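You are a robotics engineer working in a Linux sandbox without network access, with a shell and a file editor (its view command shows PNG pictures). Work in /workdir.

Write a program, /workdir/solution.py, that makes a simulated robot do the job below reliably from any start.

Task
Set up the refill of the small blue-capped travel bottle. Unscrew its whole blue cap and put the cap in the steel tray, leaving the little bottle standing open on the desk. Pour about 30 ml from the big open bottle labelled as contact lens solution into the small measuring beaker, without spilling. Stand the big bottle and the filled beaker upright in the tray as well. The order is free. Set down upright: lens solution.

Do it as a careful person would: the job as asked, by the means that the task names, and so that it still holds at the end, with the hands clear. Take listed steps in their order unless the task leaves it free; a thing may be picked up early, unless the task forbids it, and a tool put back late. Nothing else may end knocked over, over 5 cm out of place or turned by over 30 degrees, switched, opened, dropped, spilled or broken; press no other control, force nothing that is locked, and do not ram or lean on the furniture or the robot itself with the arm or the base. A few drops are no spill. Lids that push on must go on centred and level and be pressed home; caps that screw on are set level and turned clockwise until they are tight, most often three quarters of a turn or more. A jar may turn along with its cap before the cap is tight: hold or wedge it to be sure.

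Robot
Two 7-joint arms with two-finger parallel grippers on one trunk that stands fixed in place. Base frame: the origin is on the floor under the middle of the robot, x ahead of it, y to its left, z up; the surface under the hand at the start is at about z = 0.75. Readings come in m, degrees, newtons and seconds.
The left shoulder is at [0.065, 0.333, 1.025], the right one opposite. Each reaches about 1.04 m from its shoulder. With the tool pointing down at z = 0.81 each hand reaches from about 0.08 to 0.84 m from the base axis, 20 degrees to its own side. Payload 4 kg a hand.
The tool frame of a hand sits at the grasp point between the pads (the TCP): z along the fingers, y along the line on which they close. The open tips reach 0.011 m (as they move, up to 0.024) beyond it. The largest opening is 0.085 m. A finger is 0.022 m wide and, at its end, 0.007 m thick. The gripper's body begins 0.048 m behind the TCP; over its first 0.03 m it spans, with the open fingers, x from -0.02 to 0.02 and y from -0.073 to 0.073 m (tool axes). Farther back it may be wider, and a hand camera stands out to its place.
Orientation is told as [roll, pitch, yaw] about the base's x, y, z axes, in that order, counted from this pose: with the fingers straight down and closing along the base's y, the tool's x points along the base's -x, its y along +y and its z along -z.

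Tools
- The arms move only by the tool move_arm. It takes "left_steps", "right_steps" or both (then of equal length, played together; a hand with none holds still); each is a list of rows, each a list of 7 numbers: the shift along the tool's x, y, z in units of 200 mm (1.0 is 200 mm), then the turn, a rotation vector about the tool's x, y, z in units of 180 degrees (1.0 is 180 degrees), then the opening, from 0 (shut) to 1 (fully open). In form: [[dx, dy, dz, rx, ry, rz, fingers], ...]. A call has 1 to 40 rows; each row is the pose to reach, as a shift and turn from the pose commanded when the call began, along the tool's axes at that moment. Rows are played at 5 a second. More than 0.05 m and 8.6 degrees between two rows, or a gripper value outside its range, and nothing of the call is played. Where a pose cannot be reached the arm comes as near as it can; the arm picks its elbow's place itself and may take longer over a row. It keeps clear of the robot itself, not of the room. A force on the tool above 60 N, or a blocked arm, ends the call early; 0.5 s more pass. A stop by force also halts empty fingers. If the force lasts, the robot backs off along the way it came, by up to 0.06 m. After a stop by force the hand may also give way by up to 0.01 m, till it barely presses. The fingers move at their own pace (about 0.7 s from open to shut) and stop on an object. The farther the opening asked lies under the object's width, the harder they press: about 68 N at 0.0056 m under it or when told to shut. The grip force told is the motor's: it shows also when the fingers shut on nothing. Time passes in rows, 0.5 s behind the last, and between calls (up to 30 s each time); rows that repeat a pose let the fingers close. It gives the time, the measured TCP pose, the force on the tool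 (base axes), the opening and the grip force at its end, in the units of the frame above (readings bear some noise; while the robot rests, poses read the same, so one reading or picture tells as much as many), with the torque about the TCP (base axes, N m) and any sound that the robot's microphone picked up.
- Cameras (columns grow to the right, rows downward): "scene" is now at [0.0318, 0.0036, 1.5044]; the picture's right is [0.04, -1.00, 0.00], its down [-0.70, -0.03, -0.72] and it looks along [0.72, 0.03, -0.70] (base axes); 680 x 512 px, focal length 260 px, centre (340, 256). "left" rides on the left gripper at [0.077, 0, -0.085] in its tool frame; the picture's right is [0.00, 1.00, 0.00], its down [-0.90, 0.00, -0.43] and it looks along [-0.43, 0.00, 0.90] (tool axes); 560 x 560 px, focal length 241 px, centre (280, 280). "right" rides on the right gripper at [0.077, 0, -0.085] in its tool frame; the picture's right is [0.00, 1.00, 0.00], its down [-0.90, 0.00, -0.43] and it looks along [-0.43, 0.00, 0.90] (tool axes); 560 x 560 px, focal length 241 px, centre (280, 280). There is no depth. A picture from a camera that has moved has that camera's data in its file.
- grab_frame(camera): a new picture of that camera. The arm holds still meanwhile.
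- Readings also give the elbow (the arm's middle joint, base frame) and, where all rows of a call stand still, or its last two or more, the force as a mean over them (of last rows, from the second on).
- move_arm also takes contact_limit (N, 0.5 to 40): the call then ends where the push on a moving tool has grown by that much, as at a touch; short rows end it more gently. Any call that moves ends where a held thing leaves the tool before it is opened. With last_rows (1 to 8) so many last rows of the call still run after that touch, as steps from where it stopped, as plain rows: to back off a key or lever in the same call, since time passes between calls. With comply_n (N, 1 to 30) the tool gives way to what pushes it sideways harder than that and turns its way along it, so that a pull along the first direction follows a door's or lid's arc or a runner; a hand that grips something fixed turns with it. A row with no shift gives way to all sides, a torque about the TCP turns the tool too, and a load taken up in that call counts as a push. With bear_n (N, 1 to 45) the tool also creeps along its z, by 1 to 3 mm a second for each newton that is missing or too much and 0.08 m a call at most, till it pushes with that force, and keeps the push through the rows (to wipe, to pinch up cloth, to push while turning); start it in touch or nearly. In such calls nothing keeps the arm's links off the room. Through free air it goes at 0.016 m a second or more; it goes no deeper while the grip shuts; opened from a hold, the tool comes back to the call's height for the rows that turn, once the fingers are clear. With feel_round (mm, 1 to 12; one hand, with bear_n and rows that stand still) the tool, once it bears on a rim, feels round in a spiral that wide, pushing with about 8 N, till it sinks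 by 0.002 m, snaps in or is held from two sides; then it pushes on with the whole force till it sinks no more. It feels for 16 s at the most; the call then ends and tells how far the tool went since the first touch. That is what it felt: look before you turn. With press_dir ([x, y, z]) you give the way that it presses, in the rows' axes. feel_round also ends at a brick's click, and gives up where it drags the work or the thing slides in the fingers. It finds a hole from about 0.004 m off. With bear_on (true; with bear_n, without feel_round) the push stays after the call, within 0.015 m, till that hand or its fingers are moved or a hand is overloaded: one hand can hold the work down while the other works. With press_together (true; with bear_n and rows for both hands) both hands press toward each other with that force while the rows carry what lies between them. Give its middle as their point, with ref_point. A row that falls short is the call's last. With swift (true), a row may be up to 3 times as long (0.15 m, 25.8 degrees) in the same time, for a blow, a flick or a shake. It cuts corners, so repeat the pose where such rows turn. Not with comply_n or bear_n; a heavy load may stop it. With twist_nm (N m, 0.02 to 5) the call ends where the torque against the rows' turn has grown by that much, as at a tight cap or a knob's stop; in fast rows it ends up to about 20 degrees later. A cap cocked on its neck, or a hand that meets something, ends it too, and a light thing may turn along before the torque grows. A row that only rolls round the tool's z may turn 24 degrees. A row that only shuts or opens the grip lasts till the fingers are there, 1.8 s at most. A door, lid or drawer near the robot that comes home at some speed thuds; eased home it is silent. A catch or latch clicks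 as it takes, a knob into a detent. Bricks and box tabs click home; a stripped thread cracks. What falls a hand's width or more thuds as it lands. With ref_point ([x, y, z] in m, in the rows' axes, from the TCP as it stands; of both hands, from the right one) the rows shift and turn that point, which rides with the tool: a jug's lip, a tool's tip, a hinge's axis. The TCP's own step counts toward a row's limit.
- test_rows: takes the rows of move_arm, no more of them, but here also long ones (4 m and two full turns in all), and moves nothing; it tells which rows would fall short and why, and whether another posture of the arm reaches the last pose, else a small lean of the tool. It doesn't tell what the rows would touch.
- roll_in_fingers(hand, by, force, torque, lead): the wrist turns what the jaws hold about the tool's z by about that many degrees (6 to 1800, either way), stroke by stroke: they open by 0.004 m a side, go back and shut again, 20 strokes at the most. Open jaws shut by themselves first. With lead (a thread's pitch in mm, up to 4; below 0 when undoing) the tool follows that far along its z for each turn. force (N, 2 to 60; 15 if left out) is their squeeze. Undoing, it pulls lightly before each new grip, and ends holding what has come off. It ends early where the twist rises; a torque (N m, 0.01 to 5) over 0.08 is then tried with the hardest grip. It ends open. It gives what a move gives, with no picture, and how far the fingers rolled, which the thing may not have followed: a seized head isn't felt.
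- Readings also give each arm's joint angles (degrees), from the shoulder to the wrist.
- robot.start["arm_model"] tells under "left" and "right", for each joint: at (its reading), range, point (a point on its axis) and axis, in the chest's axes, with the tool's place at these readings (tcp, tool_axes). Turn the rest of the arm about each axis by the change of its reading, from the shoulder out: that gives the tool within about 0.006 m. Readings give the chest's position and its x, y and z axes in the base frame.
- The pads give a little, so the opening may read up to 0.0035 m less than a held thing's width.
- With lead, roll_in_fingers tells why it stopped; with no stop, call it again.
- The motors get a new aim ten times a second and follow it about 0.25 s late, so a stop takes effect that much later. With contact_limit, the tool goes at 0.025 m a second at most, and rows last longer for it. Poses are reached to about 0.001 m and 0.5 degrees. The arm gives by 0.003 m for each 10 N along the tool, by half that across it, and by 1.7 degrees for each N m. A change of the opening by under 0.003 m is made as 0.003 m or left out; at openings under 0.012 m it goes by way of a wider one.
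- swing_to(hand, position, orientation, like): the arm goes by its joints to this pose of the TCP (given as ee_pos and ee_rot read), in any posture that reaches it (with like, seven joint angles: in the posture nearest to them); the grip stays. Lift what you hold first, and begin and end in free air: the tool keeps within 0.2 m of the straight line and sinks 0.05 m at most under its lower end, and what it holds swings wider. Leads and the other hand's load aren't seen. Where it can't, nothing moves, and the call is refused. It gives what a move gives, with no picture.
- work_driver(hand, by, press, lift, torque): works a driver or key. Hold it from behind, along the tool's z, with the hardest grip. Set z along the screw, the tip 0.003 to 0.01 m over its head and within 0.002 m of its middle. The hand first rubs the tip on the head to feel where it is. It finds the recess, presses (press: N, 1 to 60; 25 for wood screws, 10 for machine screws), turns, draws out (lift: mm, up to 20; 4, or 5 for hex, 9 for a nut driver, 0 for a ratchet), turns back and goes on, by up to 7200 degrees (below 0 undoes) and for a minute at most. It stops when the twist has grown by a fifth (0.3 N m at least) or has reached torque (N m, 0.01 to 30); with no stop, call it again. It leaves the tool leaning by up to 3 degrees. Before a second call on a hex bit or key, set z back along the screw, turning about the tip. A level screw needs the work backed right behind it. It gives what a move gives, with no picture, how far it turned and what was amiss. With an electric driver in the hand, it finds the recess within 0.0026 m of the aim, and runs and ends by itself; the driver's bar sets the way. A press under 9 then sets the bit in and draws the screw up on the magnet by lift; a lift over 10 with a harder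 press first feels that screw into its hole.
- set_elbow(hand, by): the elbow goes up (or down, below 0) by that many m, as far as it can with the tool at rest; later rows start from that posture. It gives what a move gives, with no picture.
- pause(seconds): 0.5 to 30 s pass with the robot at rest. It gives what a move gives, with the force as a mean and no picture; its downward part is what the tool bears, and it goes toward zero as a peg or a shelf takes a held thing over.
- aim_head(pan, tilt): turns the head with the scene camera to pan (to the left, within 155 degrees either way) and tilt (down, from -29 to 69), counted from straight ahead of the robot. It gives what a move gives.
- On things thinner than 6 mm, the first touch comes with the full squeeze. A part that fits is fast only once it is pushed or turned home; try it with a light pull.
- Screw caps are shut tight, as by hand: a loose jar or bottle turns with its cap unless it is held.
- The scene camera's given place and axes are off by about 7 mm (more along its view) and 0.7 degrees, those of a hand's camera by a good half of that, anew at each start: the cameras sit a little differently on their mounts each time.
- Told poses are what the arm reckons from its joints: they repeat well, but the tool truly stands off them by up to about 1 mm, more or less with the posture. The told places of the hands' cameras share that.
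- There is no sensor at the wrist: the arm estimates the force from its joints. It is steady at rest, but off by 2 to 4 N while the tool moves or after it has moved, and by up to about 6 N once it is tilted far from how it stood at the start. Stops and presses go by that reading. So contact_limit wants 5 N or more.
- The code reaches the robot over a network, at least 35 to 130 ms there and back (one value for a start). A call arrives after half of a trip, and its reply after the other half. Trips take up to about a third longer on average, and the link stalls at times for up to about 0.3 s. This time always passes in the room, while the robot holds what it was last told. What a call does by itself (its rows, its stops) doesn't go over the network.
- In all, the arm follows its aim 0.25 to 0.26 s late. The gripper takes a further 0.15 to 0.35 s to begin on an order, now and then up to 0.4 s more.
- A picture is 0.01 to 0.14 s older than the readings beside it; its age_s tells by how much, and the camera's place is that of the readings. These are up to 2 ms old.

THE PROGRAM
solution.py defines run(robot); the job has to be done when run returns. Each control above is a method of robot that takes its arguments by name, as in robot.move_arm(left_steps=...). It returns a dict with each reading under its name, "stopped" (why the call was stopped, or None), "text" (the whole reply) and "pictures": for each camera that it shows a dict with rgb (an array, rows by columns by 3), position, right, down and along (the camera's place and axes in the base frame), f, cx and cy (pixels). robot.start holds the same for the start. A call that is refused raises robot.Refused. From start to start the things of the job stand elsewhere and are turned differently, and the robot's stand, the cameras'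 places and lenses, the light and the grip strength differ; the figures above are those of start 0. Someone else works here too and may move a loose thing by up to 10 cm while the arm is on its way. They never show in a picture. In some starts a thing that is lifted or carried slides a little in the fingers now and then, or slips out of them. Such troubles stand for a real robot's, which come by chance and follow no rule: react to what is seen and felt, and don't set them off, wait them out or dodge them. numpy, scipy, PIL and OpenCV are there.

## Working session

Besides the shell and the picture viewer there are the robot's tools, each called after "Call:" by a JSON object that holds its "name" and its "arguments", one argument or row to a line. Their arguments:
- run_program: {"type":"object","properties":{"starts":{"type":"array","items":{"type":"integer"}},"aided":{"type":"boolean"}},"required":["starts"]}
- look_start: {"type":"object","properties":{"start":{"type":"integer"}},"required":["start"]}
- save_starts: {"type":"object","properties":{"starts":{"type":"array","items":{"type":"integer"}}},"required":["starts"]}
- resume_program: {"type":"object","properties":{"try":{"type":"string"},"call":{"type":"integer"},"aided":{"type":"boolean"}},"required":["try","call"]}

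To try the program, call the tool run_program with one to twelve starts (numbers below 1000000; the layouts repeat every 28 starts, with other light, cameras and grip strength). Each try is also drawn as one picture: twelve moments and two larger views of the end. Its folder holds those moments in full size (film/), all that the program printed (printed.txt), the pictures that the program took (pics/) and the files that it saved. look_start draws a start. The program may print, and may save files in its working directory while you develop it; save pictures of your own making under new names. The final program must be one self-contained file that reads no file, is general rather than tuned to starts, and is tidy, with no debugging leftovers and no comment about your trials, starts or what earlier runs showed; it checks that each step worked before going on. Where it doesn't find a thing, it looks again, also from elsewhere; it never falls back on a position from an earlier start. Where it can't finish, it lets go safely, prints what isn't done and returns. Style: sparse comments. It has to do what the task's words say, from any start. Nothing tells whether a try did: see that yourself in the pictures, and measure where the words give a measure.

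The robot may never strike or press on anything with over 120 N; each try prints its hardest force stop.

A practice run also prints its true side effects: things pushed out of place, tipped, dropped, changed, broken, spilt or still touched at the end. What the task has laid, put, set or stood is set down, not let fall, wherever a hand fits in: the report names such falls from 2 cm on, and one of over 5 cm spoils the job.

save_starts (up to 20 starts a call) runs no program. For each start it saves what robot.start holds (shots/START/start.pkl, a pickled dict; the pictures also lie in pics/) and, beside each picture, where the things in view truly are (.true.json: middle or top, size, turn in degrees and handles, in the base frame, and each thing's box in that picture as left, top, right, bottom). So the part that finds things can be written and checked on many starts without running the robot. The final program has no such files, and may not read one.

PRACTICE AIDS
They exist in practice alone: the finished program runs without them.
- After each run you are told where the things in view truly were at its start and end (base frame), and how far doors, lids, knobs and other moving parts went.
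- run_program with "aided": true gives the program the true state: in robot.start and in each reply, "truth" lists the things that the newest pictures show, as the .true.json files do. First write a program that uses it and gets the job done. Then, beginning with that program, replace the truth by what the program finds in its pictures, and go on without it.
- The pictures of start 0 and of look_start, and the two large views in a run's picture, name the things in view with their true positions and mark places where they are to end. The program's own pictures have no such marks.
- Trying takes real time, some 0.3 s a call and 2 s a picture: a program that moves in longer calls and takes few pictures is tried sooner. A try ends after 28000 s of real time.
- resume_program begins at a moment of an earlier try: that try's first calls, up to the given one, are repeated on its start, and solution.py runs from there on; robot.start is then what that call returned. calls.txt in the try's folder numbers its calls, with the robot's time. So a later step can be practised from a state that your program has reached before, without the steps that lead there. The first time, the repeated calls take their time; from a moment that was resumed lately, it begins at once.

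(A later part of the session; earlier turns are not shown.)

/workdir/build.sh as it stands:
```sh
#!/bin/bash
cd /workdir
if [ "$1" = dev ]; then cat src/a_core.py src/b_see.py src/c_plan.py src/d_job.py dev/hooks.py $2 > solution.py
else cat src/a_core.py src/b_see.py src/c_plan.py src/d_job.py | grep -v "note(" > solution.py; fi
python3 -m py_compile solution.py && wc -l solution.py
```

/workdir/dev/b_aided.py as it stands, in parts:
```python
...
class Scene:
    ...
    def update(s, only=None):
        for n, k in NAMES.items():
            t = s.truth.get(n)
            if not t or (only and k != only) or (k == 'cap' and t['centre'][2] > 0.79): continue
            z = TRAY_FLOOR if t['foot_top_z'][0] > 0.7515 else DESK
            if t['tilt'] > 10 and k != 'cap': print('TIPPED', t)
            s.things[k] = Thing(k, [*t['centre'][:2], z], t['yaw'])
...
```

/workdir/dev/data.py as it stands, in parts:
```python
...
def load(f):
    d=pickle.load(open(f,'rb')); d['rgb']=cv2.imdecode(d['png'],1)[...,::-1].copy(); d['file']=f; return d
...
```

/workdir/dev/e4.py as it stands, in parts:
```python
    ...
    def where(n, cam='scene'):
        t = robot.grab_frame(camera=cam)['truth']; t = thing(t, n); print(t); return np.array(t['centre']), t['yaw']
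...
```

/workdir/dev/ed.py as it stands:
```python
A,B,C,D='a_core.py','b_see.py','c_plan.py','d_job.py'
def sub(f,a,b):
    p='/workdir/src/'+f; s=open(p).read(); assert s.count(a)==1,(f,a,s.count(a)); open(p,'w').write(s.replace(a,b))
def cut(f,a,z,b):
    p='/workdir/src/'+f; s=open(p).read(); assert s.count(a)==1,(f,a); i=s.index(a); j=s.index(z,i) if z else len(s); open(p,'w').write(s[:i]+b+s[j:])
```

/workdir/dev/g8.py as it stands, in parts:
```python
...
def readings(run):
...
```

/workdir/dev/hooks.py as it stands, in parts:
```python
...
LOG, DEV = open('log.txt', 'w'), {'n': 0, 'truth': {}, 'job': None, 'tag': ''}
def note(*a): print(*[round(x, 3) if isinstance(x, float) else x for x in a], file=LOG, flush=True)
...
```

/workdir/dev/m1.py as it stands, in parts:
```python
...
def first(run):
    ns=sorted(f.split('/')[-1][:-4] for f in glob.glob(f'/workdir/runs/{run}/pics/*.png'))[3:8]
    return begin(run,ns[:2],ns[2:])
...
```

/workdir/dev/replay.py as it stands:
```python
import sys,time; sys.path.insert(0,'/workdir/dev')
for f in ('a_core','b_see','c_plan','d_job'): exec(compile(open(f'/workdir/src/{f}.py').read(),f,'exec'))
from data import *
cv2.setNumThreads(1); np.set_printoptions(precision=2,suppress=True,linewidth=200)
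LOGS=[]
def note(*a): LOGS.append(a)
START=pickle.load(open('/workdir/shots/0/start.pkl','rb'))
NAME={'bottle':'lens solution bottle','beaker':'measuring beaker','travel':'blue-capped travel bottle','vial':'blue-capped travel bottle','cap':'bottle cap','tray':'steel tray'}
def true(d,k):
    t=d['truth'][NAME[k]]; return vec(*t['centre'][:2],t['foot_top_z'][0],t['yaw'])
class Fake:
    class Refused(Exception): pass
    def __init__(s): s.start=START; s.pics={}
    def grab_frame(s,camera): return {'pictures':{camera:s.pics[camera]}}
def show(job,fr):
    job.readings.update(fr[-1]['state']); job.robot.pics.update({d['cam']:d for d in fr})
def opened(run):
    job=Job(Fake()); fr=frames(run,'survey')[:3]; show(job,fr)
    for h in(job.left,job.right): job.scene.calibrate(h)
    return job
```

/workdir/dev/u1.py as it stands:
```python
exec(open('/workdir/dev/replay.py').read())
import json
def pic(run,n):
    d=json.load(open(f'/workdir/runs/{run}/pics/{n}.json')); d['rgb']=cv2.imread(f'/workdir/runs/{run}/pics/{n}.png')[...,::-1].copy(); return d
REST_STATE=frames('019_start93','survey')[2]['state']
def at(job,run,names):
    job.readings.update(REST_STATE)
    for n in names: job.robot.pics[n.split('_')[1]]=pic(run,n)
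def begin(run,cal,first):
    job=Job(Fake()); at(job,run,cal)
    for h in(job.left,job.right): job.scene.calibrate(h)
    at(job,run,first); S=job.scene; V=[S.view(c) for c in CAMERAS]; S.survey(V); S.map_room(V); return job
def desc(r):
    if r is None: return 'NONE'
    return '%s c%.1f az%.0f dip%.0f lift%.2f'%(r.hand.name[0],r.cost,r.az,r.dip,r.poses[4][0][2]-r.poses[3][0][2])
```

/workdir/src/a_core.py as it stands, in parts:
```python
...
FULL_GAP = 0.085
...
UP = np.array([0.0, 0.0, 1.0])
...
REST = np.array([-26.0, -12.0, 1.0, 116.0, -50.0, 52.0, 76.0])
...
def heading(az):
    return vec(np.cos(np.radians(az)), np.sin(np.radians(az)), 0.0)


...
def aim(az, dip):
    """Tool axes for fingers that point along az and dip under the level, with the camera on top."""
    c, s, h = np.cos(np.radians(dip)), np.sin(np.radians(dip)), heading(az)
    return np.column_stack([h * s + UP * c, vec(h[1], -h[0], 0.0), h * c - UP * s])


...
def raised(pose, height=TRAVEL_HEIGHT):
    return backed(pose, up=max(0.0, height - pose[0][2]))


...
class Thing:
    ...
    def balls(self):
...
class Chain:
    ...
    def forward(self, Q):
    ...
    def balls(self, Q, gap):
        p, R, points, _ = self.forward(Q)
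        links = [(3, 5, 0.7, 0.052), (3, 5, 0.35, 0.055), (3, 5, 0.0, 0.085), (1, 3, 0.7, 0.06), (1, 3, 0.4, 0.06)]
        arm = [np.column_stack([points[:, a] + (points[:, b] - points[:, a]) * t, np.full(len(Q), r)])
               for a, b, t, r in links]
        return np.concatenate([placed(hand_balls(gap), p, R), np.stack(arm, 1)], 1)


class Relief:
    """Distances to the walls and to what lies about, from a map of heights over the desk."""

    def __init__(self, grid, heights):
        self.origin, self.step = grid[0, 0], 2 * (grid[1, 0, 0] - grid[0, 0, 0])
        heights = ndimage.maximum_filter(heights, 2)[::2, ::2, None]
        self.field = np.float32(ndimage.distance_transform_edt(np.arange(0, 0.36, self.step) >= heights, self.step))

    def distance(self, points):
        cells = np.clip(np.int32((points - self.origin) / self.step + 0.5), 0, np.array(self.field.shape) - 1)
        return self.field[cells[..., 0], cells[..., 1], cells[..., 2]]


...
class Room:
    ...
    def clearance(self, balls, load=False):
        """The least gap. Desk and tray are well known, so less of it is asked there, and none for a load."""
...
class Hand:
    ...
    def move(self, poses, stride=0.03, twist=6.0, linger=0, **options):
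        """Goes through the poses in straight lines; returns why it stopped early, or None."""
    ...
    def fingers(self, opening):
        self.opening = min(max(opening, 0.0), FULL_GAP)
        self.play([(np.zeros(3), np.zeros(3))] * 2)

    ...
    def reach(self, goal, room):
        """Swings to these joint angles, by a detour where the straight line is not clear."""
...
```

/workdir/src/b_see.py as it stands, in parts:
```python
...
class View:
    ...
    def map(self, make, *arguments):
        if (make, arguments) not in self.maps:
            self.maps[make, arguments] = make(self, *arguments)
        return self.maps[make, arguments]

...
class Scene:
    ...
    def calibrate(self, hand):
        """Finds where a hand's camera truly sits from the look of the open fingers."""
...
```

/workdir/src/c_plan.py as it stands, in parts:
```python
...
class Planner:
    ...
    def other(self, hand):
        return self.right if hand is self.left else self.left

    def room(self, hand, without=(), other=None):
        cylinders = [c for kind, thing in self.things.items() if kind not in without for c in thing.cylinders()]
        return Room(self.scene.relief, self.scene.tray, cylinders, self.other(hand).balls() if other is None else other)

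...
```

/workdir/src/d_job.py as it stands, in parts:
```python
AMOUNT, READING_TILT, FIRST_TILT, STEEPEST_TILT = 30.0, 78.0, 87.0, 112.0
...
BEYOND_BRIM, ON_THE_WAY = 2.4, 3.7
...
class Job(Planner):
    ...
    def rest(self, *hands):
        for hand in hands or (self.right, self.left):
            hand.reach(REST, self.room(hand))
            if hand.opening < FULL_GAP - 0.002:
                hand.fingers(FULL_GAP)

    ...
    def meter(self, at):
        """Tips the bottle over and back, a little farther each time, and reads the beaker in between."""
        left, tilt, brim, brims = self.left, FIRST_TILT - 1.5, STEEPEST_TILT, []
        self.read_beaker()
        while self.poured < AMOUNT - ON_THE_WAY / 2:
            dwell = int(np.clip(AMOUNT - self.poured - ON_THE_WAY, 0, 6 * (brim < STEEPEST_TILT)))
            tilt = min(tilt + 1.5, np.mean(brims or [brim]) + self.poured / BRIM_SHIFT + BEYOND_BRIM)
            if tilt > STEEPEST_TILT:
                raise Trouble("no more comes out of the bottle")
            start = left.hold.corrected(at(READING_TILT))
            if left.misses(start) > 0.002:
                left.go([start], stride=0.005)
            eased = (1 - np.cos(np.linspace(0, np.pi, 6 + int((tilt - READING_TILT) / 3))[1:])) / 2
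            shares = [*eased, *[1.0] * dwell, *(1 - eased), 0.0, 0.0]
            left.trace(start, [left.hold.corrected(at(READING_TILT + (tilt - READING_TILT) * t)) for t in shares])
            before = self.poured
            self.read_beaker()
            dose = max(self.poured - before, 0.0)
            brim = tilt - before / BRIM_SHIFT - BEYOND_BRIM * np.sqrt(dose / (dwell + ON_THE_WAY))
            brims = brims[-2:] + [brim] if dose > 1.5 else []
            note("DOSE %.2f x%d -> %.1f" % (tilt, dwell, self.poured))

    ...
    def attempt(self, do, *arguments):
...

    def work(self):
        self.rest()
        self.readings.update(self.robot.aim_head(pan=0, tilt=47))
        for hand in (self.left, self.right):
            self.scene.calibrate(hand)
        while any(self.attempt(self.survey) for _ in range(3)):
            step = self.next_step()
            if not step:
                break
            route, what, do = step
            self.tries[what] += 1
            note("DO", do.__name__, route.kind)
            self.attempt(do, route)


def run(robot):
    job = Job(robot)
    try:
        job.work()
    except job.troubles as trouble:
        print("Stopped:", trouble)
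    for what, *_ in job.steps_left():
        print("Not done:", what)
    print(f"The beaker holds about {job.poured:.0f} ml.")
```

```bash
cd /workdir/dev && python3 - <<'E'
from ed import *
sub(D,'''        while self.poured < AMOUNT - ON_THE_WAY / 2:
            dwell = int(np.clip(AMOUNT - self.poured - ON_THE_WAY, 0, 6 * (brim < STEEPEST_TILT)))''','''        while self.poured < AMOUNT - 0.6 * ON_THE_WAY:
            dwell = int(np.clip(0.65 * (AMOUNT - self.poured) - ON_THE_WAY, 0, 6 * (brim < STEEPEST_TILT)))''')
E
cat > knock.py <<'E'

# dev only: pushes the bare vial over once it has been put back
_steps, _uncap, _put = Job.steps_left, Job.uncap, Job.put
Job.steps_left = lambda s: [x for x in _steps(s) if 'pour' not in x[0]]
def uncap(job, route):
    _uncap(job, route)
    rng = np.random.default_rng(int(job.robot.start['left_ee_pos'][0] * 1e4))
    left, foot = job.left, job.things['vial'].foot
    way = route.az + rng.choice([-70, -45, -20, 0, 20, 45, 70]); R = aim(route.az, 30)
    a, b = (foot + UP * 0.076 - heading(route.az) * 0.008 + heading(way) * d for d in (-0.035, 0.022))
    left.fingers(0.0); left.move([raised((a, R), 0.92), (a, R)], stride=0.02); left.move([(b, R)], stride=0.008)
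    left.move([raised((b - heading(route.az) * 0.05, R))]); note('KNOCKED', way); print('knocked', round(way))
    job.scene.doubted.add('vial')
def put(job, route):
    if route.kind == 'vial':
        t = DEV['truth'].get('blue-capped travel bottle'); th = job.things['vial']
        print('vial', route.hand.name, 'c%.1f az%.0f dip%.0f' % (route.cost, route.az, route.dip), th.foot[:2], round(th.yaw), th.lying, '->', route.goal.foot[:2], round(route.goal.yaw), route.goal.lying)
    _put(job, route)
Job.uncap, Job.put = uncap, put
E
cd .. && ./build.sh dev dev/knock.py
```

```text
1672 solution.py
```

Call:
{"name": "run_program", "arguments": {
  "starts": [1,2,3,4,5,6,10,11,14,17],
  "aided": true
}}

```text
start 1: the program ran to its end; ended at 571 s after 250 calls; force stops 0; side effects: none; picture: runs/034_start1/film.png
truly, at the start (base frame, m): blue-capped travel bottle middle [0.879, 0.154, 0.79], turned -80.0 degrees; steel tray top [0.52, 0.058, 0.753], turned -92.0 degrees; lens solution bottle middle [0.741, -0.214, 0.856], turned -1.0 degrees; measuring beaker middle [0.861, 0.011, 0.781], turned 39.0 degrees; steel tray middle [0.52, 0.058, 0.759], turned -90.0 degrees
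truly, at the end (base frame, m): blue-capped travel bottle middle [0.879, 0.153, 0.79], turned -120.0 degrees; steel tray top [0.52, 0.058, 0.753], turned -92.0 degrees; lens solution bottle middle [0.542, -0.007, 0.86], turned 89.0 degrees; measuring beaker middle [0.5, 0.133, 0.785], turned 10.0 degrees
truly, parts that move: blue flip lid turns from 0 (shut) to 150 (open) degrees: -0 at the start, -0 to 0.4 on the way, -0 at the end; pink flip lid turns from 0 (shut) to 150 (open) degrees: -0 at the start, -0 to -0 on the way, -0 at the end; pump head slides from 0 (shut) to 13 (open) mm: -0 at the start, -0 to -0 on the way, -0 at the end
knocked 57
vial left c13.7 az22 dip-50 [0.888 0.187] 64 True -> [0.69  0.109] 270 True
vial right c4.3 az251 dip32 [0.686 0.121] 273 True -> [0.878 0.153] 51 False
The beaker holds about 0 ml.

start 2: the program ran to its end; ended at 508 s after 242 calls; force stops 0; side effects: none; picture: runs/034_start2/film.png
truly, at the start (base frame, m): blue-capped travel bottle middle [0.839, 0.045, 0.79], turned -80.0 degrees; steel tray top [0.48, -0.05, 0.753], turned -92.0 degrees; lens solution bottle middle [0.667, -0.009, 0.856], turned -85.0 degrees; measuring beaker middle [0.767, 0.003, 0.781], turned 61.0 degrees; steel tray middle [0.48, -0.05, 0.759], turned -90.0 degrees
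truly, at the end (base frame, m): blue-capped travel bottle middle [0.839, 0.046, 0.79], turned 12.0 degrees; steel tray top [0.48, -0.05, 0.753], turned -92.0 degrees; lens solution bottle middle [0.502, -0.115, 0.86], turned -90.0 degrees; measuring beaker middle [0.461, 0.023, 0.785], turned 62.0 degrees
truly, parts that move: blue flip lid turns from 0 (shut) to 150 (open) degrees: -0 at the start, -0 to 1.8 on the way, -0 at the end; pump head slides from 0 (shut) to 13 (open) mm: -0 at the start, -0 to -0 on the way, -0 at the end
knocked -41
vial left c10.1 az310 dip-50 [0.86  0.017] 310 True -> [0.65  0.004] 270 True
vial right c1.4 az270 dip45 [0.645 0.004] 270 True -> [0.838 0.045] 26 False
The beaker holds about 0 ml.

start 3: the program ran to its end; ended at 833 s after 365 calls; force stops 0; side effects: none; picture: runs/034_start3/film.png
truly, at the start (base frame, m): blue-capped travel bottle middle [0.879, 0.148, 0.79], turned -80.0 degrees; steel tray top [0.52, 0.052, 0.753], turned -92.0 degrees; lens solution bottle middle [0.632, -0.23, 0.856], turned 43.0 degrees; measuring beaker middle [0.812, 0.03, 0.781], turned 61.0 degrees; steel tray middle [0.52, 0.052, 0.759], turned -90.0 degrees
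truly, at the end (base frame, m): blue-capped travel bottle middle [0.879, 0.147, 0.79], turned 68.0 degrees; steel tray top [0.52, 0.052, 0.753], turned -92.0 degrees; lens solution bottle middle [0.544, -0.009, 0.86], turned 89.0 degrees; measuring beaker middle [0.5, 0.127, 0.785], turned 48.0 degrees
truly, parts that move: blue flip lid turns from 0 (shut) to 150 (open) degrees: -0 at the start, -0 to 0.4 on the way, -0 at the end; pump head slides from 0 (shut) to 13 (open) mm: -0 at the start, -0 to -0 on the way, -0 at the end; pink flip lid turns from 0 (shut) to 150 (open) degrees: -0 at the start, -0 to -0 on the way, -0 at the end
knocked -33
Trouble: the beaker is not where it was
Trouble: the left hand did not get there (stopped in row 5 (left hand): the held thing left the tool; the commanded pose is now the measured one)
vial left c9.4 az341 dip-50 [0.915 0.14 ] 341 True -> [0.69 0.11] 270 True
Trouble: the left hand did not get there (stopped in row 4 (left hand): the held thing left the tool; the commanded pose is now the measured one)
vial right c8.0 az255 dip45 [0.794 0.108] 297 True -> [0.809 0.149] 53 False
vial left c2.0 az-14 dip32 [0.81  0.147] 53 False -> [0.879 0.149] -14 False
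The beaker holds about 0 ml.

start 4: the program ran to its end; ended at 568 s after 274 calls; force stops 0; side effects: none; picture: runs/034_start4/film.png
truly, at the start (base frame, m): blue-capped travel bottle middle [0.929, 0.175, 0.79], turned -80.0 degrees; steel tray top [0.57, 0.079, 0.753], turned -92.0 degrees; lens solution bottle middle [0.671, 0.259, 0.856], turned 172.0 degrees; measuring beaker middle [0.843, 0.194, 0.781], turned 97.0 degrees; steel tray middle [0.57, 0.079, 0.759], turned -90.0 degrees
truly, at the end (base frame, m): blue-capped travel bottle middle [0.929, 0.174, 0.79], turned -116.0 degrees; steel tray top [0.57, 0.079, 0.753], turned -92.0 degrees; lens solution bottle middle [0.591, 0.019, 0.86], turned 91.0 degrees; measuring beaker middle [0.542, 0.153, 0.785], turned 66.0 degrees
truly, parts that move: blue flip lid turns from 0 (shut) to 150 (open) degrees: -0 at the start, -0 to 0.2 on the way, -0 at the end; pump head slides from 0 (shut) to 13 (open) mm: -0 at the start, -0 to -0 on the way, -0 at the end; pink flip lid turns from 0 (shut) to 150 (open) degrees: -0 at the start, -0 to -0 on the way, -0 at the end
knocked 10
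vial left c10.6 az20 dip-50 [0.963 0.19 ] 20 True -> [0.731 0.143] 300 True
vial right c8.8 az259 dip45 [0.73  0.144] 301 True -> [0.781 0.202] 17 False
vial left c2.1 az-11 dip32 [0.781 0.2  ] 17 False -> [0.929 0.175] -11 False
The beaker holds about 0 ml.

start 5: the program ran to its end; ended at 657 s after 303 calls; force stops 0; side effects: none; picture: runs/034_start5/film.png
truly, at the start (base frame, m): blue-capped travel bottle middle [0.829, -0.005, 0.79], turned -80.0 degrees; steel tray top [0.47, -0.1, 0.753], turned -92.0 degrees; lens solution bottle middle [0.79, -0.204, 0.856], turned -151.0 degrees; measuring beaker middle [0.774, -0.069, 0.781], turned 128.0 degrees; steel tray middle [0.47, -0.1, 0.759], turned -90.0 degrees; screw pump middle [0.709, -0.167, 0.767], turned -9.0 degrees
truly, at the end (base frame, m): blue-capped travel bottle middle [0.832, -0.005, 0.79], turned -37.0 degrees; steel tray top [0.47, -0.1, 0.753], turned -92.0 degrees; lens solution bottle middle [0.494, -0.16, 0.86], turned -102.0 degrees; measuring beaker middle [0.449, -0.025, 0.785], turned 97.0 degrees
truly, parts that move: blue flip lid turns from 0 (shut) to 150 (open) degrees: -0 at the start, -0 to -0 on the way, -0 at the end; pump head slides from 0 (shut) to 13 (open) mm: -0 at the start, -0 to -0 on the way, -0 at the end
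Trouble: the travel has slid in the fingers
knocked -16
vial left c10.0 az336 dip-50 [ 0.87  -0.028] 336 True -> [0.688 0.021] 270 True
vial right c3.6 az270 dip22 [0.682 0.019] 270 True -> [ 0.83  -0.004] -17 False
The beaker holds about 0 ml.

start 6: the program ran to its end; ended at 559 s after 247 calls; force stops 0; side effects: none; picture: runs/034_start6/film.png
truly, at the start (base frame, m): blue-capped travel bottle middle [0.829, 0.116, 0.79], turned -80.0 degrees; steel tray top [0.47, 0.02, 0.753], turned -92.0 degrees; lens solution bottle middle [0.791, -0.06, 0.856], turned -59.0 degrees; measuring beaker middle [0.647, 0.324, 0.781], turned 89.0 degrees; steel tray middle [0.47, 0.02, 0.759], turned -90.0 degrees
truly, at the end (base frame, m): blue-capped travel bottle middle [0.829, 0.115, 0.79], turned -45.0 degrees; steel tray top [0.47, 0.02, 0.753], turned -92.0 degrees; lens solution bottle middle [0.496, -0.04, 0.86], turned -89.0 degrees; measuring beaker middle [0.451, 0.097, 0.785], turned 90.0 degrees
truly, parts that move: blue flip lid turns from 0 (shut) to 150 (open) degrees: -0 at the start, -0 to 0.7 on the way, -0 at the end; pump head slides from 0 (shut) to 13 (open) mm: -0 at the start, -0 to -0 on the way, -0 at the end; pink flip lid turns from 0 (shut) to 150 (open) degrees: -0 at the start, -0 to -0 on the way, -0 at the end
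knocked 4
vial left c9.0 az-2 dip-30 [0.865 0.118] -2 True -> [0.64  0.081] 270 True
vial right c1.5 az270 dip45 [0.641 0.081] 270 True -> [0.828 0.115] 30 False
The beaker holds about 0 ml.

start 10: the program ran to its end; ended at 536 s after 244 calls; force stops 0; side effects: none; picture: runs/034_start10/film.png
truly, at the start (base frame, m): blue-capped travel bottle middle [0.929, 0.004, 0.79], turned -80.0 degrees; steel tray top [0.57, -0.092, 0.753], turned -92.0 degrees; lens solution bottle middle [0.914, -0.236, 0.856], turned 1.0 degrees; measuring beaker middle [0.538, 0.153, 0.781], turned 142.0 degrees; steel tray middle [0.57, -0.092, 0.759], turned -90.0 degrees
truly, at the end (base frame, m): blue-capped travel bottle middle [0.93, 0.002, 0.79], turned 13.0 degrees; steel tray top [0.57, -0.092, 0.753], turned -92.0 degrees; lens solution bottle middle [0.597, -0.157, 0.86], turned 92.0 degrees; measuring beaker middle [0.552, -0.017, 0.785], turned 112.0 degrees
truly, parts that move: blue flip lid turns from 0 (shut) to 150 (open) degrees: -0 at the start, -0 to 1.2 on the way, -0 at the end; pump head slides from 0 (shut) to 13 (open) mm: -0 at the start, -0 to -0 on the way, -0 at the end
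knocked -21
vial left c11.8 az336 dip-50 [ 0.964 -0.013] 336 True -> [ 0.79  -0.095] 300 True
vial right c4.9 az260 dip45 [ 0.784 -0.1  ] 302 True -> [0.929 0.004] 21 False
The beaker holds about 0 ml.

start 11: the program ran to its end; ended at 3 s after 1 calls; force stops 0; side effects: none; picture: runs/034_start11/film.png
truly, at the start (base frame, m): blue-capped travel bottle middle [0.879, -0.081, 0.79], turned -80.0 degrees; steel tray top [0.52, -0.177, 0.753], turned -92.0 degrees; lens solution bottle middle [0.82, -0.021, 0.856], turned 102.0 degrees; measuring beaker middle [0.792, -0.24, 0.781], turned -50.0 degrees; steel tray middle [0.52, -0.177, 0.759], turned -90.0 degrees; screw pump middle [0.745, -0.261, 0.767], turned -18.0 degrees
truly, at the end (base frame, m): blue-capped travel bottle middle [0.879, -0.081, 0.79], turned -80.0 degrees; steel tray top [0.52, -0.177, 0.753], turned -92.0 degrees; lens solution bottle middle [0.82, -0.021, 0.856], turned 102.0 degrees; measuring beaker middle [0.792, -0.24, 0.781], turned -50.0 degrees; steel tray middle [0.52, -0.177, 0.759], turned -90.0 degrees
Stopped: the right arm was stopped: stopped (right hand): the arm was blocked; the commanded pose is now the measured one
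Not done: unscrew the cap
Not done: stand the big bottle in the tray
Not done: stand the beaker in the tray
The beaker holds about 0 ml.

start 14: the program ran to its end; ended at 754 s after 309 calls; force stops 0; side effects: travel tipped; travel was pushed out of place; picture: runs/034_start14/film.png
truly, at the start (base frame, m): blue-capped travel bottle middle [0.944, 0.045, 0.79], turned -80.0 degrees; steel tray top [0.585, -0.05, 0.753], turned -92.0 degrees; lens solution bottle middle [0.94, -0.141, 0.856], turned 103.0 degrees; measuring beaker middle [0.798, -0.087, 0.781], turned 84.0 degrees; steel tray middle [0.585, -0.05, 0.759], turned -90.0 degrees
truly, at the end (base frame, m): blue-capped travel bottle middle [0.698, 0.009, 0.764], turned -7.0 degrees; steel tray top [0.585, -0.05, 0.753], turned -92.0 degrees; lens solution bottle middle [0.602, -0.11, 0.86], turned 96.0 degrees; measuring beaker middle [0.56, 0.026, 0.785], turned 98.0 degrees
truly, parts that move: pump head slides from 0 (shut) to 13 (open) mm: -0 at the start, -0 to -0 on the way, -0 at the end; blue flip lid turns from 0 (shut) to 150 (open) degrees: -0 at the start, -0 to 1.7 on the way, -0 at the end
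knocked 27
Trouble: the right hand did not get there (stopped in row 5 (right hand): the held thing left the tool; the commanded pose is now the measured one)
vial left c12.9 az1 dip-50 [0.968 0.062] 23 True -> [0.818 0.015] 300 True
vial left c12.5 az299 dip-50 [0.812 0.014] 299 True -> [0.749 0.012] 270 True
vial right c6.8 az256 dip22 [0.722 0.009] 278 True -> [0.942 0.046] 3 False
Trouble: the vial is not between the fingers
Not done: stand the little bottle on its spot
The beaker holds about 0 ml.

start 17: the program ran to its end; ended at 538 s after 249 calls; force stops 0; side effects: none; picture: runs/034_start17/film.png
truly, at the start (base frame, m): blue-capped travel bottle middle [0.879, 0.218, 0.79], turned -80.0 degrees; steel tray top [0.52, 0.123, 0.753], turned -92.0 degrees; lens solution bottle middle [0.936, 0.071, 0.856], turned -70.0 degrees; measuring beaker middle [0.891, 0.302, 0.781], turned 65.0 degrees; steel tray middle [0.52, 0.123, 0.759], turned -90.0 degrees
truly, at the end (base frame, m): blue-capped travel bottle middle [0.877, 0.216, 0.79], turned -112.0 degrees; steel tray top [0.52, 0.123, 0.753], turned -92.0 degrees; lens solution bottle middle [0.541, 0.064, 0.86], turned -89.0 degrees; measuring beaker middle [0.501, 0.201, 0.785], turned 36.0 degrees
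truly, parts that move: blue flip lid turns from 0 (shut) to 150 (open) degrees: -0 at the start, -0 to -0 on the way, -0 at the end; pump head slides from 0 (shut) to 13 (open) mm: -0 at the start, -0 to -0 on the way, -0 at the end; pink flip lid turns from 0 (shut) to 150 (open) degrees: -0 at the start, -0 to -0 on the way, -0 at the end
Trouble: the left hand did not get there (stopped in row 7 (left hand): the held thing left the tool; the commanded pose is now the measured one)
vial left c9.6 az16 dip-30 [0.896 0.224] 16 True -> [0.691 0.183] 270 True
vial left c2.8 az248 dip22 [0.692 0.186] 270 True -> [0.879 0.217] -8 False
The beaker holds about 0 ml.
```

```bash
cd /workdir; cat runs/034_start11/calls.txt; ls runs/034_start11/film runs/*_start11; python3 - <<'E'
import cv2,numpy as np,glob,pickle
fs=sorted(glob.glob('runs/034_start11/film/*.png'))
ims=[cv2.imread(f) for f in (fs[0],fs[-1])]
cv2.imwrite('v/a.png',np.hstack(ims))
s=pickle.load(open('shots/11/start.pkl','rb')); print(s['text'][:1200])
E
```

```text
1 2.5 s swing_to
runs/010_start11:
calls.txt
d000.pkl
d001.pkl
d002.pkl
d003.pkl
d004.pkl
d005.pkl
d006.pkl
d007.pkl
d008.pkl
d009.pkl
d010.pkl
d011.pkl
d012.pkl
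d013.pkl
d014.pkl
d015.pkl
d016.pkl
d017.pkl
d018.pkl
d019.pkl
d020.pkl
d021.pkl
d022.pkl
d023.pkl
d024.pkl
d025.pkl
d026.pkl
d027.pkl
d028.pkl
d029.pkl
d030.pkl
d031.pkl
d032.pkl
d033.pkl
d034.pkl
d035.pkl
d036.pkl
d037.pkl
d038.pkl
d039.pkl
d040.pkl
d041.pkl
d042.pkl
d043.pkl
d044.pkl
d045.pkl
d046.pkl
d047.pkl
d048.pkl
d049.pkl
d050.pkl
d051.pkl
d052.pkl
d053.pkl
d054.pkl
d055.pkl
d056.pkl
d057.pkl
d058.pkl
d059.pkl
d060.pkl
d061.pkl
d062.pkl
d063.pkl
d064.pkl
d065.pkl
d066.pkl
d067.pkl
d068.pkl
d069.pkl
d070.pkl
d071.pkl
d072.pkl
d073.pkl
d074.pkl
d075.pkl
d076.pkl
d077.pkl
d078.pkl
d079.pkl
d080.pkl
d081.pkl
d082.pkl
d083.pkl
d084.pkl
d085.pkl
film
film.png
log.txt
pics
printed.txt
solution.py

runs/034_start11:
calls.txt
film
film.png
log.txt
pics
printed.txt
solution.py

runs/034_start11/film:
00_0s.png
01_0s.png
02_0s.png
03_0s.png
04_0s.png
05_0s.png
06_3s.png
07_3s.png
08_3s.png
09_3s.png
10_3s.png
11_3s.png
time_s: 0.0
left_ee_pos: [0.4524, 0.0838, 1.0773]
left_ee_rot: [0.0, -0.1, 0.0]
left_wrist_force: [0.0, 0.0, 0.0]
left_moment: [0.0, 0.0, 0.0]
left_finger_gap: 0.0851
left_finger_force: 0.1
left_joint angles: [21.2, 21.9, -16.7, 74.4, 6.3, 84.5, 142.7]
left_elbow: [0.2071, 0.279, 1.4162]
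right_ee_pos: [0.4418, -0.3155, 1.0464]
right_ee_rot: [0.0, 0.1, 0.0]
right_wrist_force: [0.0, 0.0, 0.0]
right_moment: [0.0, 0.0, 0.0]
right_finger_gap: 0.0851
right_finger_force: 0.0
right_joint angles: [124.5, -35.8, 87.2, 95.9, 35.8, 86.9, 139.8]
right_elbow: [0.2059, -0.5222, 1.3701]
chest position: [0.0, 0.0002, 1.0249]
chest axes: [[1.0, -0.0002, 0.0], [0.0002, 1.0, 0.0], [0.0, 0.0, 1.0]]
head pan, tilt: [-23.5, 47.1]
```

View /workdir/runs/034_start11/film.png

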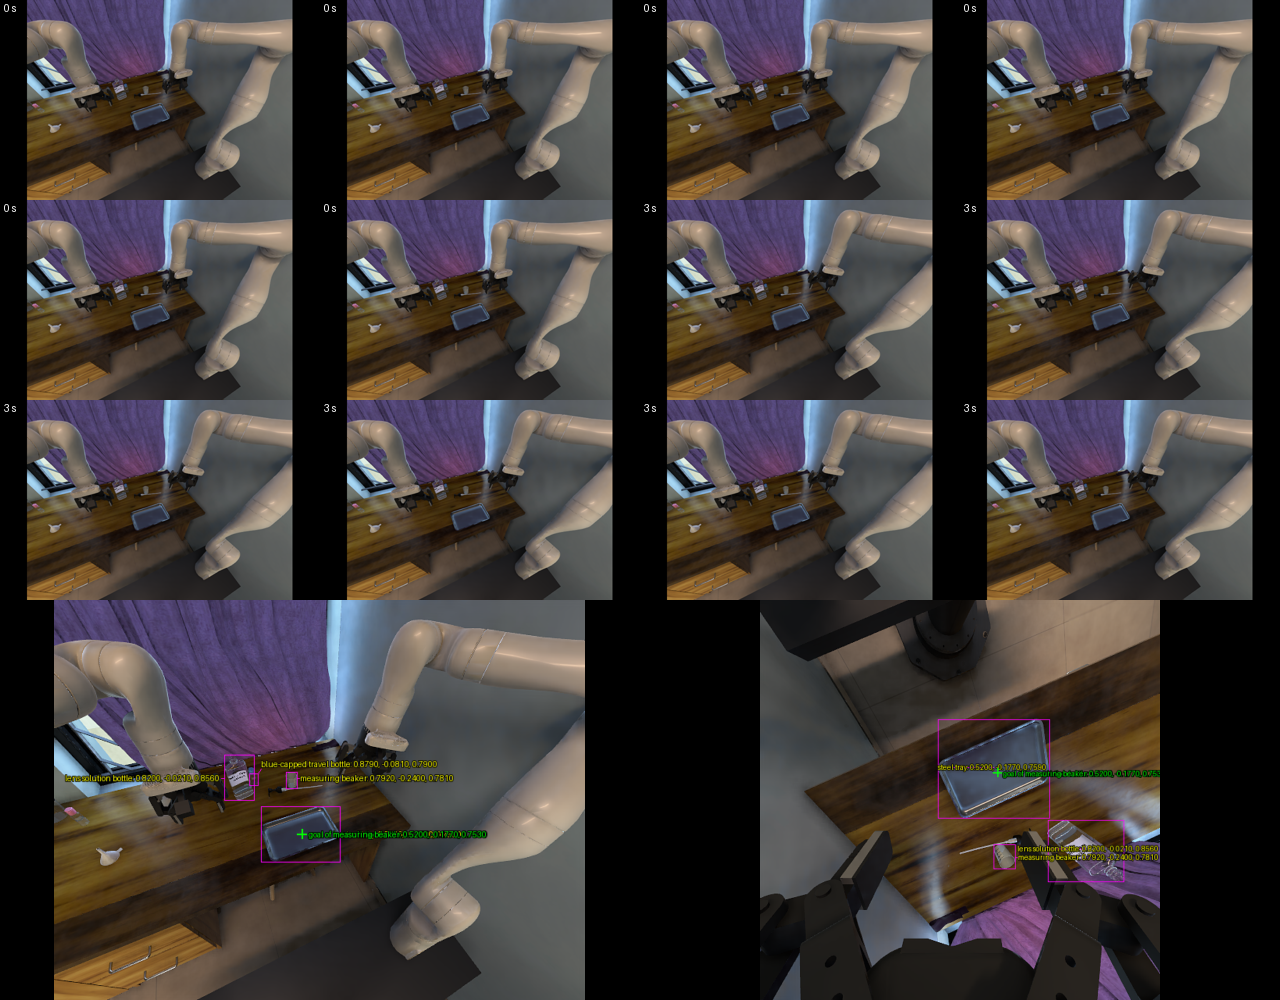

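```bash
cd /workdir/dev && ls ../shots | wc -l; ls ../shots | sort -n | tr '\n' ' '; cat > w1.py <<'E'
from m1 import *
for s in (123,117,120,122,113,116,118):
    job=first(f'026_start{s}'); S=job.scene; x,y=S.grid[:,0,0],S.grid[0,:,1]
    print(s,S.tray[0],'right',round(y[S.desk.any(0)].min(),3),'back',round(x[S.desk.any(1)].max(),3))
st=pickle.load(open('/workdir/shots/11/start.pkl','rb'))
f=Fake(); f.start=st; job=Job(f); h=job.right
sw=[]; h.swing=lambda g: sw.append(g)
h.reach(REST,job.room(h)); print(sw)
q=h.joints
for g in sw:
    Q=q+(g-q)*np.linspace(0,1,9)[:,None]; p,R,pts,_=h.chain.forward(Q); b=h.chain.balls(Q,FULL_GAP)
    print(np.column_stack([p,pts[:,3],(b[...,1]-b[...,3]).min(1)]).round(3)*1000); q=g
E
python3 w1.py
```

```text
28
0 1 2 3 4 5 6 7 8 9 10 11 12 13 14 15 16 17 18 19 20 21 22 23 24 25 26 27 123 [ 0.52 -0.18] right -0.596 back 1.06
117 [ 0.47 -0.1 ] right -0.5 back 1.012
120 [ 0.47 -0.1 ] right -0.596 back 1.06
122 [ 0.57 -0.09] right -0.544 back 1.104
113 [0.52 0.06] right -0.6 back 1.06
116 [0.57 0.08] right -0.544 back 1.116
118 [0.47 0.02] right -0.54 back 1.008
[array([-26., -12.,   1., 116., -50.,  52.,  76.])]
[[ 442. -315. 1047.  206. -522. 1370. -607.]
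 [ 411. -320. 1081.  130. -542. 1382. -627.]
 [ 386. -314. 1114.   58. -534. 1393. -619.]
 [ 371. -301. 1141.   -2. -505. 1403. -590.]
 [ 368. -285. 1160.  -43. -461. 1411. -546.]
 [ 380. -274. 1170.  -64. -410. 1419. -495.]
 [ 405. -274. 1172.  -64. -361. 1426. -481.]
 [ 437. -291. 1170.  -47. -322. 1432. -487.]
 [ 470. -328. 1163.  -21. -296. 1436. -504.]]
```

```bash
cd /workdir/dev && python3 - <<'E'
from ed import *
sub(A,'''    """Distances to the walls and to what lies about, from a map of heights over the desk."""''','''    """Distances to the walls and to what lies about, below nought inside, from a map of heights over the desk."""''')
sub(A,'''        heights = ndimage.maximum_filter(heights, 2)[::2, ::2, None]
        self.field = np.float32(ndimage.distance_transform_edt(np.arange(0, 0.36, self.step) >= heights, self.step))
''','''        free = np.arange(0, 0.36, self.step) >= ndimage.maximum_filter(heights, 2)[::2, ::2, None]
        outside, inside = (ndimage.distance_transform_edt(cells, self.step) for cells in (free, ~free))
        self.field = np.float32(np.where(free, outside, self.step - inside))
''')
sub(D,'''    def work(self):
        self.rest()
        self.readings.update(self.robot.aim_head(pan=0, tilt=47))
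        for hand in (self.left, self.right):
            self.scene.calibrate(hand)
        while any(self.attempt(self.survey) for _ in range(3)):
''','''    def prepare(self):
        self.rest()
        self.readings.update(self.robot.aim_head(pan=0, tilt=47))
        for hand in (self.left, self.right):
            self.scene.calibrate(hand)

    def work(self):
        ready = any(self.attempt(self.prepare) for _ in range(3))
        while ready and any(self.attempt(self.survey) for _ in range(3)):
''')
sub(D,'''    try:
        job.work()
    except job.troubles as trouble:
        print("Stopped:", trouble)
''','''    job.work()
''')
E
cat > w2.py <<'E'
exec(open('/workdir/dev/replay.py').read())
rows=[]
for d in sorted(map(int,os.listdir('/workdir/shots'))):
    if d<int(sys.argv[1]): continue
    f=Fake(); f.start=pickle.load(open(f'/workdir/shots/{d}/start.pkl','rb')); job=Job(f); out=[]
    for h in (job.right,job.left):
        sw=[]; h.swing=lambda g: sw.append(g); room=job.room(h); q=h.joints
        try: h.reach(REST,room)
        except Trouble as t: out.append(f'{h.name} TROUBLE {t}'); continue
        Q=np.concatenate([a+(b-a)*np.linspace(0,1,41)[:,None] for a,b in zip([q]+sw,sw)]); b=h.chain.balls(Q,FULL_GAP)
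        y=(b[...,1]-b[...,3]).min(1)*1000; z=(b[:,:23,2]-b[:,:23,3]).min(1)*1000; c=room.clearance(b)*1000; x=(b[...,0]-b[...,3]).min()*1000
        o=(np.linalg.norm(b[:,:,None,:3]-room.other[None,None,:,:3],axis=3)-b[:,:,None,3]-room.other[:,3]).min((1,2))*1000
        out.append('%s n%d y %.0f/%.0f z %.0f/%.0f x %.0f oth %.0f/%.0f c %.0f/%.0f'%(h.name[0],len(sw),y[0],y.min(),z[0],z.min(),x,o[0],o.min(),c[0],c.min()))
        job.readings[h.name+'_joint angles']=REST
    print(d,' | '.join(out),flush=True)
E
python3 w2.py 0
```

```text
0 r n1 y -374/-504 z 1082/1078 x -106 oth 274/274 c 69/-3 | l n1 y 133/133 z 1115/1074 x -106 oth 368/368 c 21/21
1 r n1 y -391/-504 z 1099/1087 x -106 oth 162/162 c 69/-3 | l n1 y 120/120 z 1098/1076 x -106 oth 398/398 c 69/62
2 r n1 y -475/-504 z 1078/1050 x -106 oth 264/264 c 27/-3 | l n1 y 144/144 z 1083/1072 x -106 oth 423/423 c 69/62
3 r n1 y -415/-504 z 1091/1076 x -106 oth 277/277 c 69/-3 | l n1 y 206/197 z 1062/1049 x -106 oth 484/423 c 69/62
4 r n1 y -375/-504 z 1073/1071 x -106 oth 185/185 c 69/-3 | l n1 y 165/165 z 1099/1099 x -123 oth 443/423 c 69/62
5 r n1 y -498/-504 z 1072/1050 x -106 oth 299/289 c 3/-3 | l n1 y 94/94 z 1080/1062 x -106 oth 372/372 c 69/62
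6 r n1 y -368/-504 z 1097/1092 x -106 oth 231/231 c 69/-3 | l n1 y 240/177 z 1098/1033 x -106 oth 517/423 c 69/62
7 r n1 y -374/-504 z 1117/1101 x -106 oth 224/224 c 73/-3 | l n1 y 201/201 z 1055/1055 x -167 oth 479/423 c 69/62
8 r n1 y -511/-511 z 1032/1021 x -106 oth 232/232 c -5/-5 | l n1 y 46/46 z 1105/1090 x -106 oth 323/323 c 69/62
9 r n1 y -387/-504 z 1054/1053 x -106 oth 280/280 c 69/-3 | l n1 y 187/187 z 1047/1044 x -106 oth 450/423 c 69/62
10 r n1 y -427/-504 z 1134/1098 x -106 oth 160/160 c 69/-3 | l n1 y 58/58 z 1136/1103 x -106 oth 341/341 c 77/62
11 r n2 y -607/-607 z 1030/1030 x -108 oth 250/161 c -101/-101 | l n1 y 9/9 z 1060/1060 x -106 oth 287/287 c 69/62
12 r n1 y -413/-504 z 1102/1083 x -106 oth 180/180 c 69/-3 | l n1 y 111/111 z 1058/1049 x -106 oth 391/391 c 69/62
13 r n1 y -417/-504 z 1039/1037 x -106 oth 269/269 c 69/-3 | l n1 y 214/187 z 1079/1044 x -106 oth 490/423 c 69/62
14 r n1 y -478/-504 z 1067/1042 x -106 oth 186/186 c 27/-3 | l n1 y 56/56 z 1064/1058 x -106 oth 334/334 c 69/62
15 r n1 y -444/-504 z 1083/1063 x -106 oth 206/206 c 59/-3 | l n1 y 112/112 z 1122/1089 x -106 oth 389/389 c 69/63
16 r n1 y -500/-504 z 1098/1052 x -106 oth 146/146 c 3/-3 | l n1 y 7/7 z 1127/1107 x -106 oth 288/288 c 72/62
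17 r n1 y -370/-504 z 1035/1035 x -106 oth 206/206 c 73/-3 | l n1 y 218/185 z 1066/1030 x -106 oth 495/423 c 69/62
18 r n1 y -422/-504 z 1060/1053 x -106 oth 262/262 c 69/-3 | l n1 y 182/182 z 1127/1097 x -106 oth 460/423 c 70/62
19 r n1 y -422/-504 z 1105/1084 x -106 oth 240/240 c 69/-3 | l n1 y 153/153 z 1105/1080 x -106 oth 430/423 c 69/62
20 r n1 y -360/-504 z 1073/1071 x -106 oth 224/224 c 57/-3 | l n1 y 265/212 z 1096/1096 x -144 oth 543/423 c 69/62
21 r n1 y -391/-504 z 1046/1046 x -106 oth 281/281 c 69/-3 | l n1 y 246/197 z 1033/1002 x -106 oth 526/423 c 69/49
22 r n2 y -566/-569 z 1094/1094 x -106 oth 326/289 c -61/-61 | l n1 y 90/90 z 1101/1073 x -106 oth 368/368 c 69/62
23 r n1 y -423/-504 z 1052/1047 x -106 oth 154/154 c 69/-3 | l n1 y 85/85 z 1037/1034 x -106 oth 365/365 c 69/62
24 r n1 y -381/-504 z 1090/1082 x -106 oth 187/187 c 69/-3 | l n1 y 160/160 z 1123/1086 x -106 oth 437/423 c 69/62
25 r n1 y -457/-504 z 1066/1049 x -106 oth 313/313 c 51/-3 | l n1 y 171/171 z 1049/1048 x -106 oth 450/423 c 69/62
26 r n1 y -373/-504 z 1129/1108 x -106 oth 258/258 c 73/-3 | l n1 y 240/211 z 1027/1027 x -169 oth 520/423 c 65/62
27 r n1 y -370/-504 z 1054/1054 x -106 oth 256/256 c 69/-3 | l n1 y 132/132 z 1110/1075 x -106 oth 368/368 c 23/23
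```

Call:
{"name": "save_starts", "arguments": {
  "starts": [500,501,502,503,504,505,506,507,508,509,510,511,512,513,514,515,516,517,518,519]
}}

```text
shots/500: start.pkl, pics/000_scene.true.json, pics/000_right.true.json, pics/000_left.true.json
shots/501: start.pkl, pics/000_scene.true.json, pics/000_right.true.json, pics/000_left.true.json
shots/502: start.pkl, pics/000_scene.true.json, pics/000_right.true.json, pics/000_left.true.json
shots/503: start.pkl, pics/000_scene.true.json, pics/000_right.true.json, pics/000_left.true.json
shots/504: start.pkl, pics/000_scene.true.json, pics/000_right.true.json, pics/000_left.true.json
shots/505: start.pkl, pics/000_scene.true.json, pics/000_right.true.json, pics/000_left.true.json
shots/506: start.pkl, pics/000_scene.true.json, pics/000_right.true.json, pics/000_left.true.json
shots/507: start.pkl, pics/000_scene.true.json, pics/000_right.true.json, pics/000_left.true.json
shots/508: start.pkl, pics/000_scene.true.json, pics/000_right.true.json, pics/000_left.true.json
shots/509: start.pkl, pics/000_scene.true.json, pics/000_right.true.json, pics/000_left.true.json
shots/510: start.pkl, pics/000_scene.true.json, pics/000_right.true.json, pics/000_left.true.json
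shots/511: start.pkl, pics/000_scene.true.json, pics/000_right.true.json, pics/000_left.true.json
shots/512: start.pkl, pics/000_scene.true.json, pics/000_right.true.json, pics/000_left.true.json
shots/513: start.pkl, pics/000_scene.true.json, pics/000_right.true.json, pics/000_left.true.json
shots/514: start.pkl, pics/000_scene.true.json, pics/000_right.true.json, pics/000_left.true.json
shots/515: start.pkl, pics/000_scene.true.json, pics/000_right.true.json, pics/000_left.true.json
shots/516: start.pkl, pics/000_scene.true.json, pics/000_right.true.json, pics/000_left.true.json
shots/517: start.pkl, pics/000_scene.true.json, pics/000_right.true.json, pics/000_left.true.json
shots/518: start.pkl, pics/000_scene.true.json, pics/000_right.true.json, pics/000_left.true.json
shots/519: start.pkl, pics/000_scene.true.json, pics/000_right.true.json, pics/000_left.true.json
```

Call:
{"name": "save_starts", "arguments": {
  "starts": [520,521,522,523,524,525,526,527,528,529,530,531,543,571,599,627,537,565,554,582]
}}

```text
shots/520: start.pkl, pics/000_scene.true.json, pics/000_right.true.json, pics/000_left.true.json
shots/521: start.pkl, pics/000_scene.true.json, pics/000_right.true.json, pics/000_left.true.json
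shots/522: start.pkl, pics/000_scene.true.json, pics/000_right.true.json, pics/000_left.true.json
shots/523: start.pkl, pics/000_scene.true.json, pics/000_right.true.json, pics/000_left.true.json
shots/524: start.pkl, pics/000_scene.true.json, pics/000_right.true.json, pics/000_left.true.json
shots/525: start.pkl, pics/000_scene.true.json, pics/000_right.true.json, pics/000_left.true.json
shots/526: start.pkl, pics/000_scene.true.json, pics/000_right.true.json, pics/000_left.true.json
shots/527: start.pkl, pics/000_scene.true.json, pics/000_right.true.json, pics/000_left.true.json
shots/528: start.pkl, pics/000_scene.true.json, pics/000_right.true.json, pics/000_left.true.json
shots/529: start.pkl, pics/000_scene.true.json, pics/000_right.true.json, pics/000_left.true.json
shots/530: start.pkl, pics/000_scene.true.json, pics/000_right.true.json, pics/000_left.true.json
shots/531: start.pkl, pics/000_scene.true.json, pics/000_right.true.json, pics/000_left.true.json
shots/543: start.pkl, pics/000_scene.true.json, pics/000_right.true.json, pics/000_left.true.json
shots/571: start.pkl, pics/000_scene.true.json, pics/000_right.true.json, pics/000_left.true.json
shots/599: start.pkl, pics/000_scene.true.json, pics/000_right.true.json, pics/000_left.true.json
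shots/627: start.pkl, pics/000_scene.true.json, pics/000_right.true.json, pics/000_left.true.json
shots/537: start.pkl, pics/000_scene.true.json, pics/000_right.true.json, pics/000_left.true.json
shots/565: start.pkl, pics/000_scene.true.json, pics/000_right.true.json, pics/000_left.true.json
shots/554: start.pkl, pics/000_scene.true.json, pics/000_right.true.json, pics/000_left.true.json
shots/582: start.pkl, pics/000_scene.true.json, pics/000_right.true.json, pics/000_left.true.json
```

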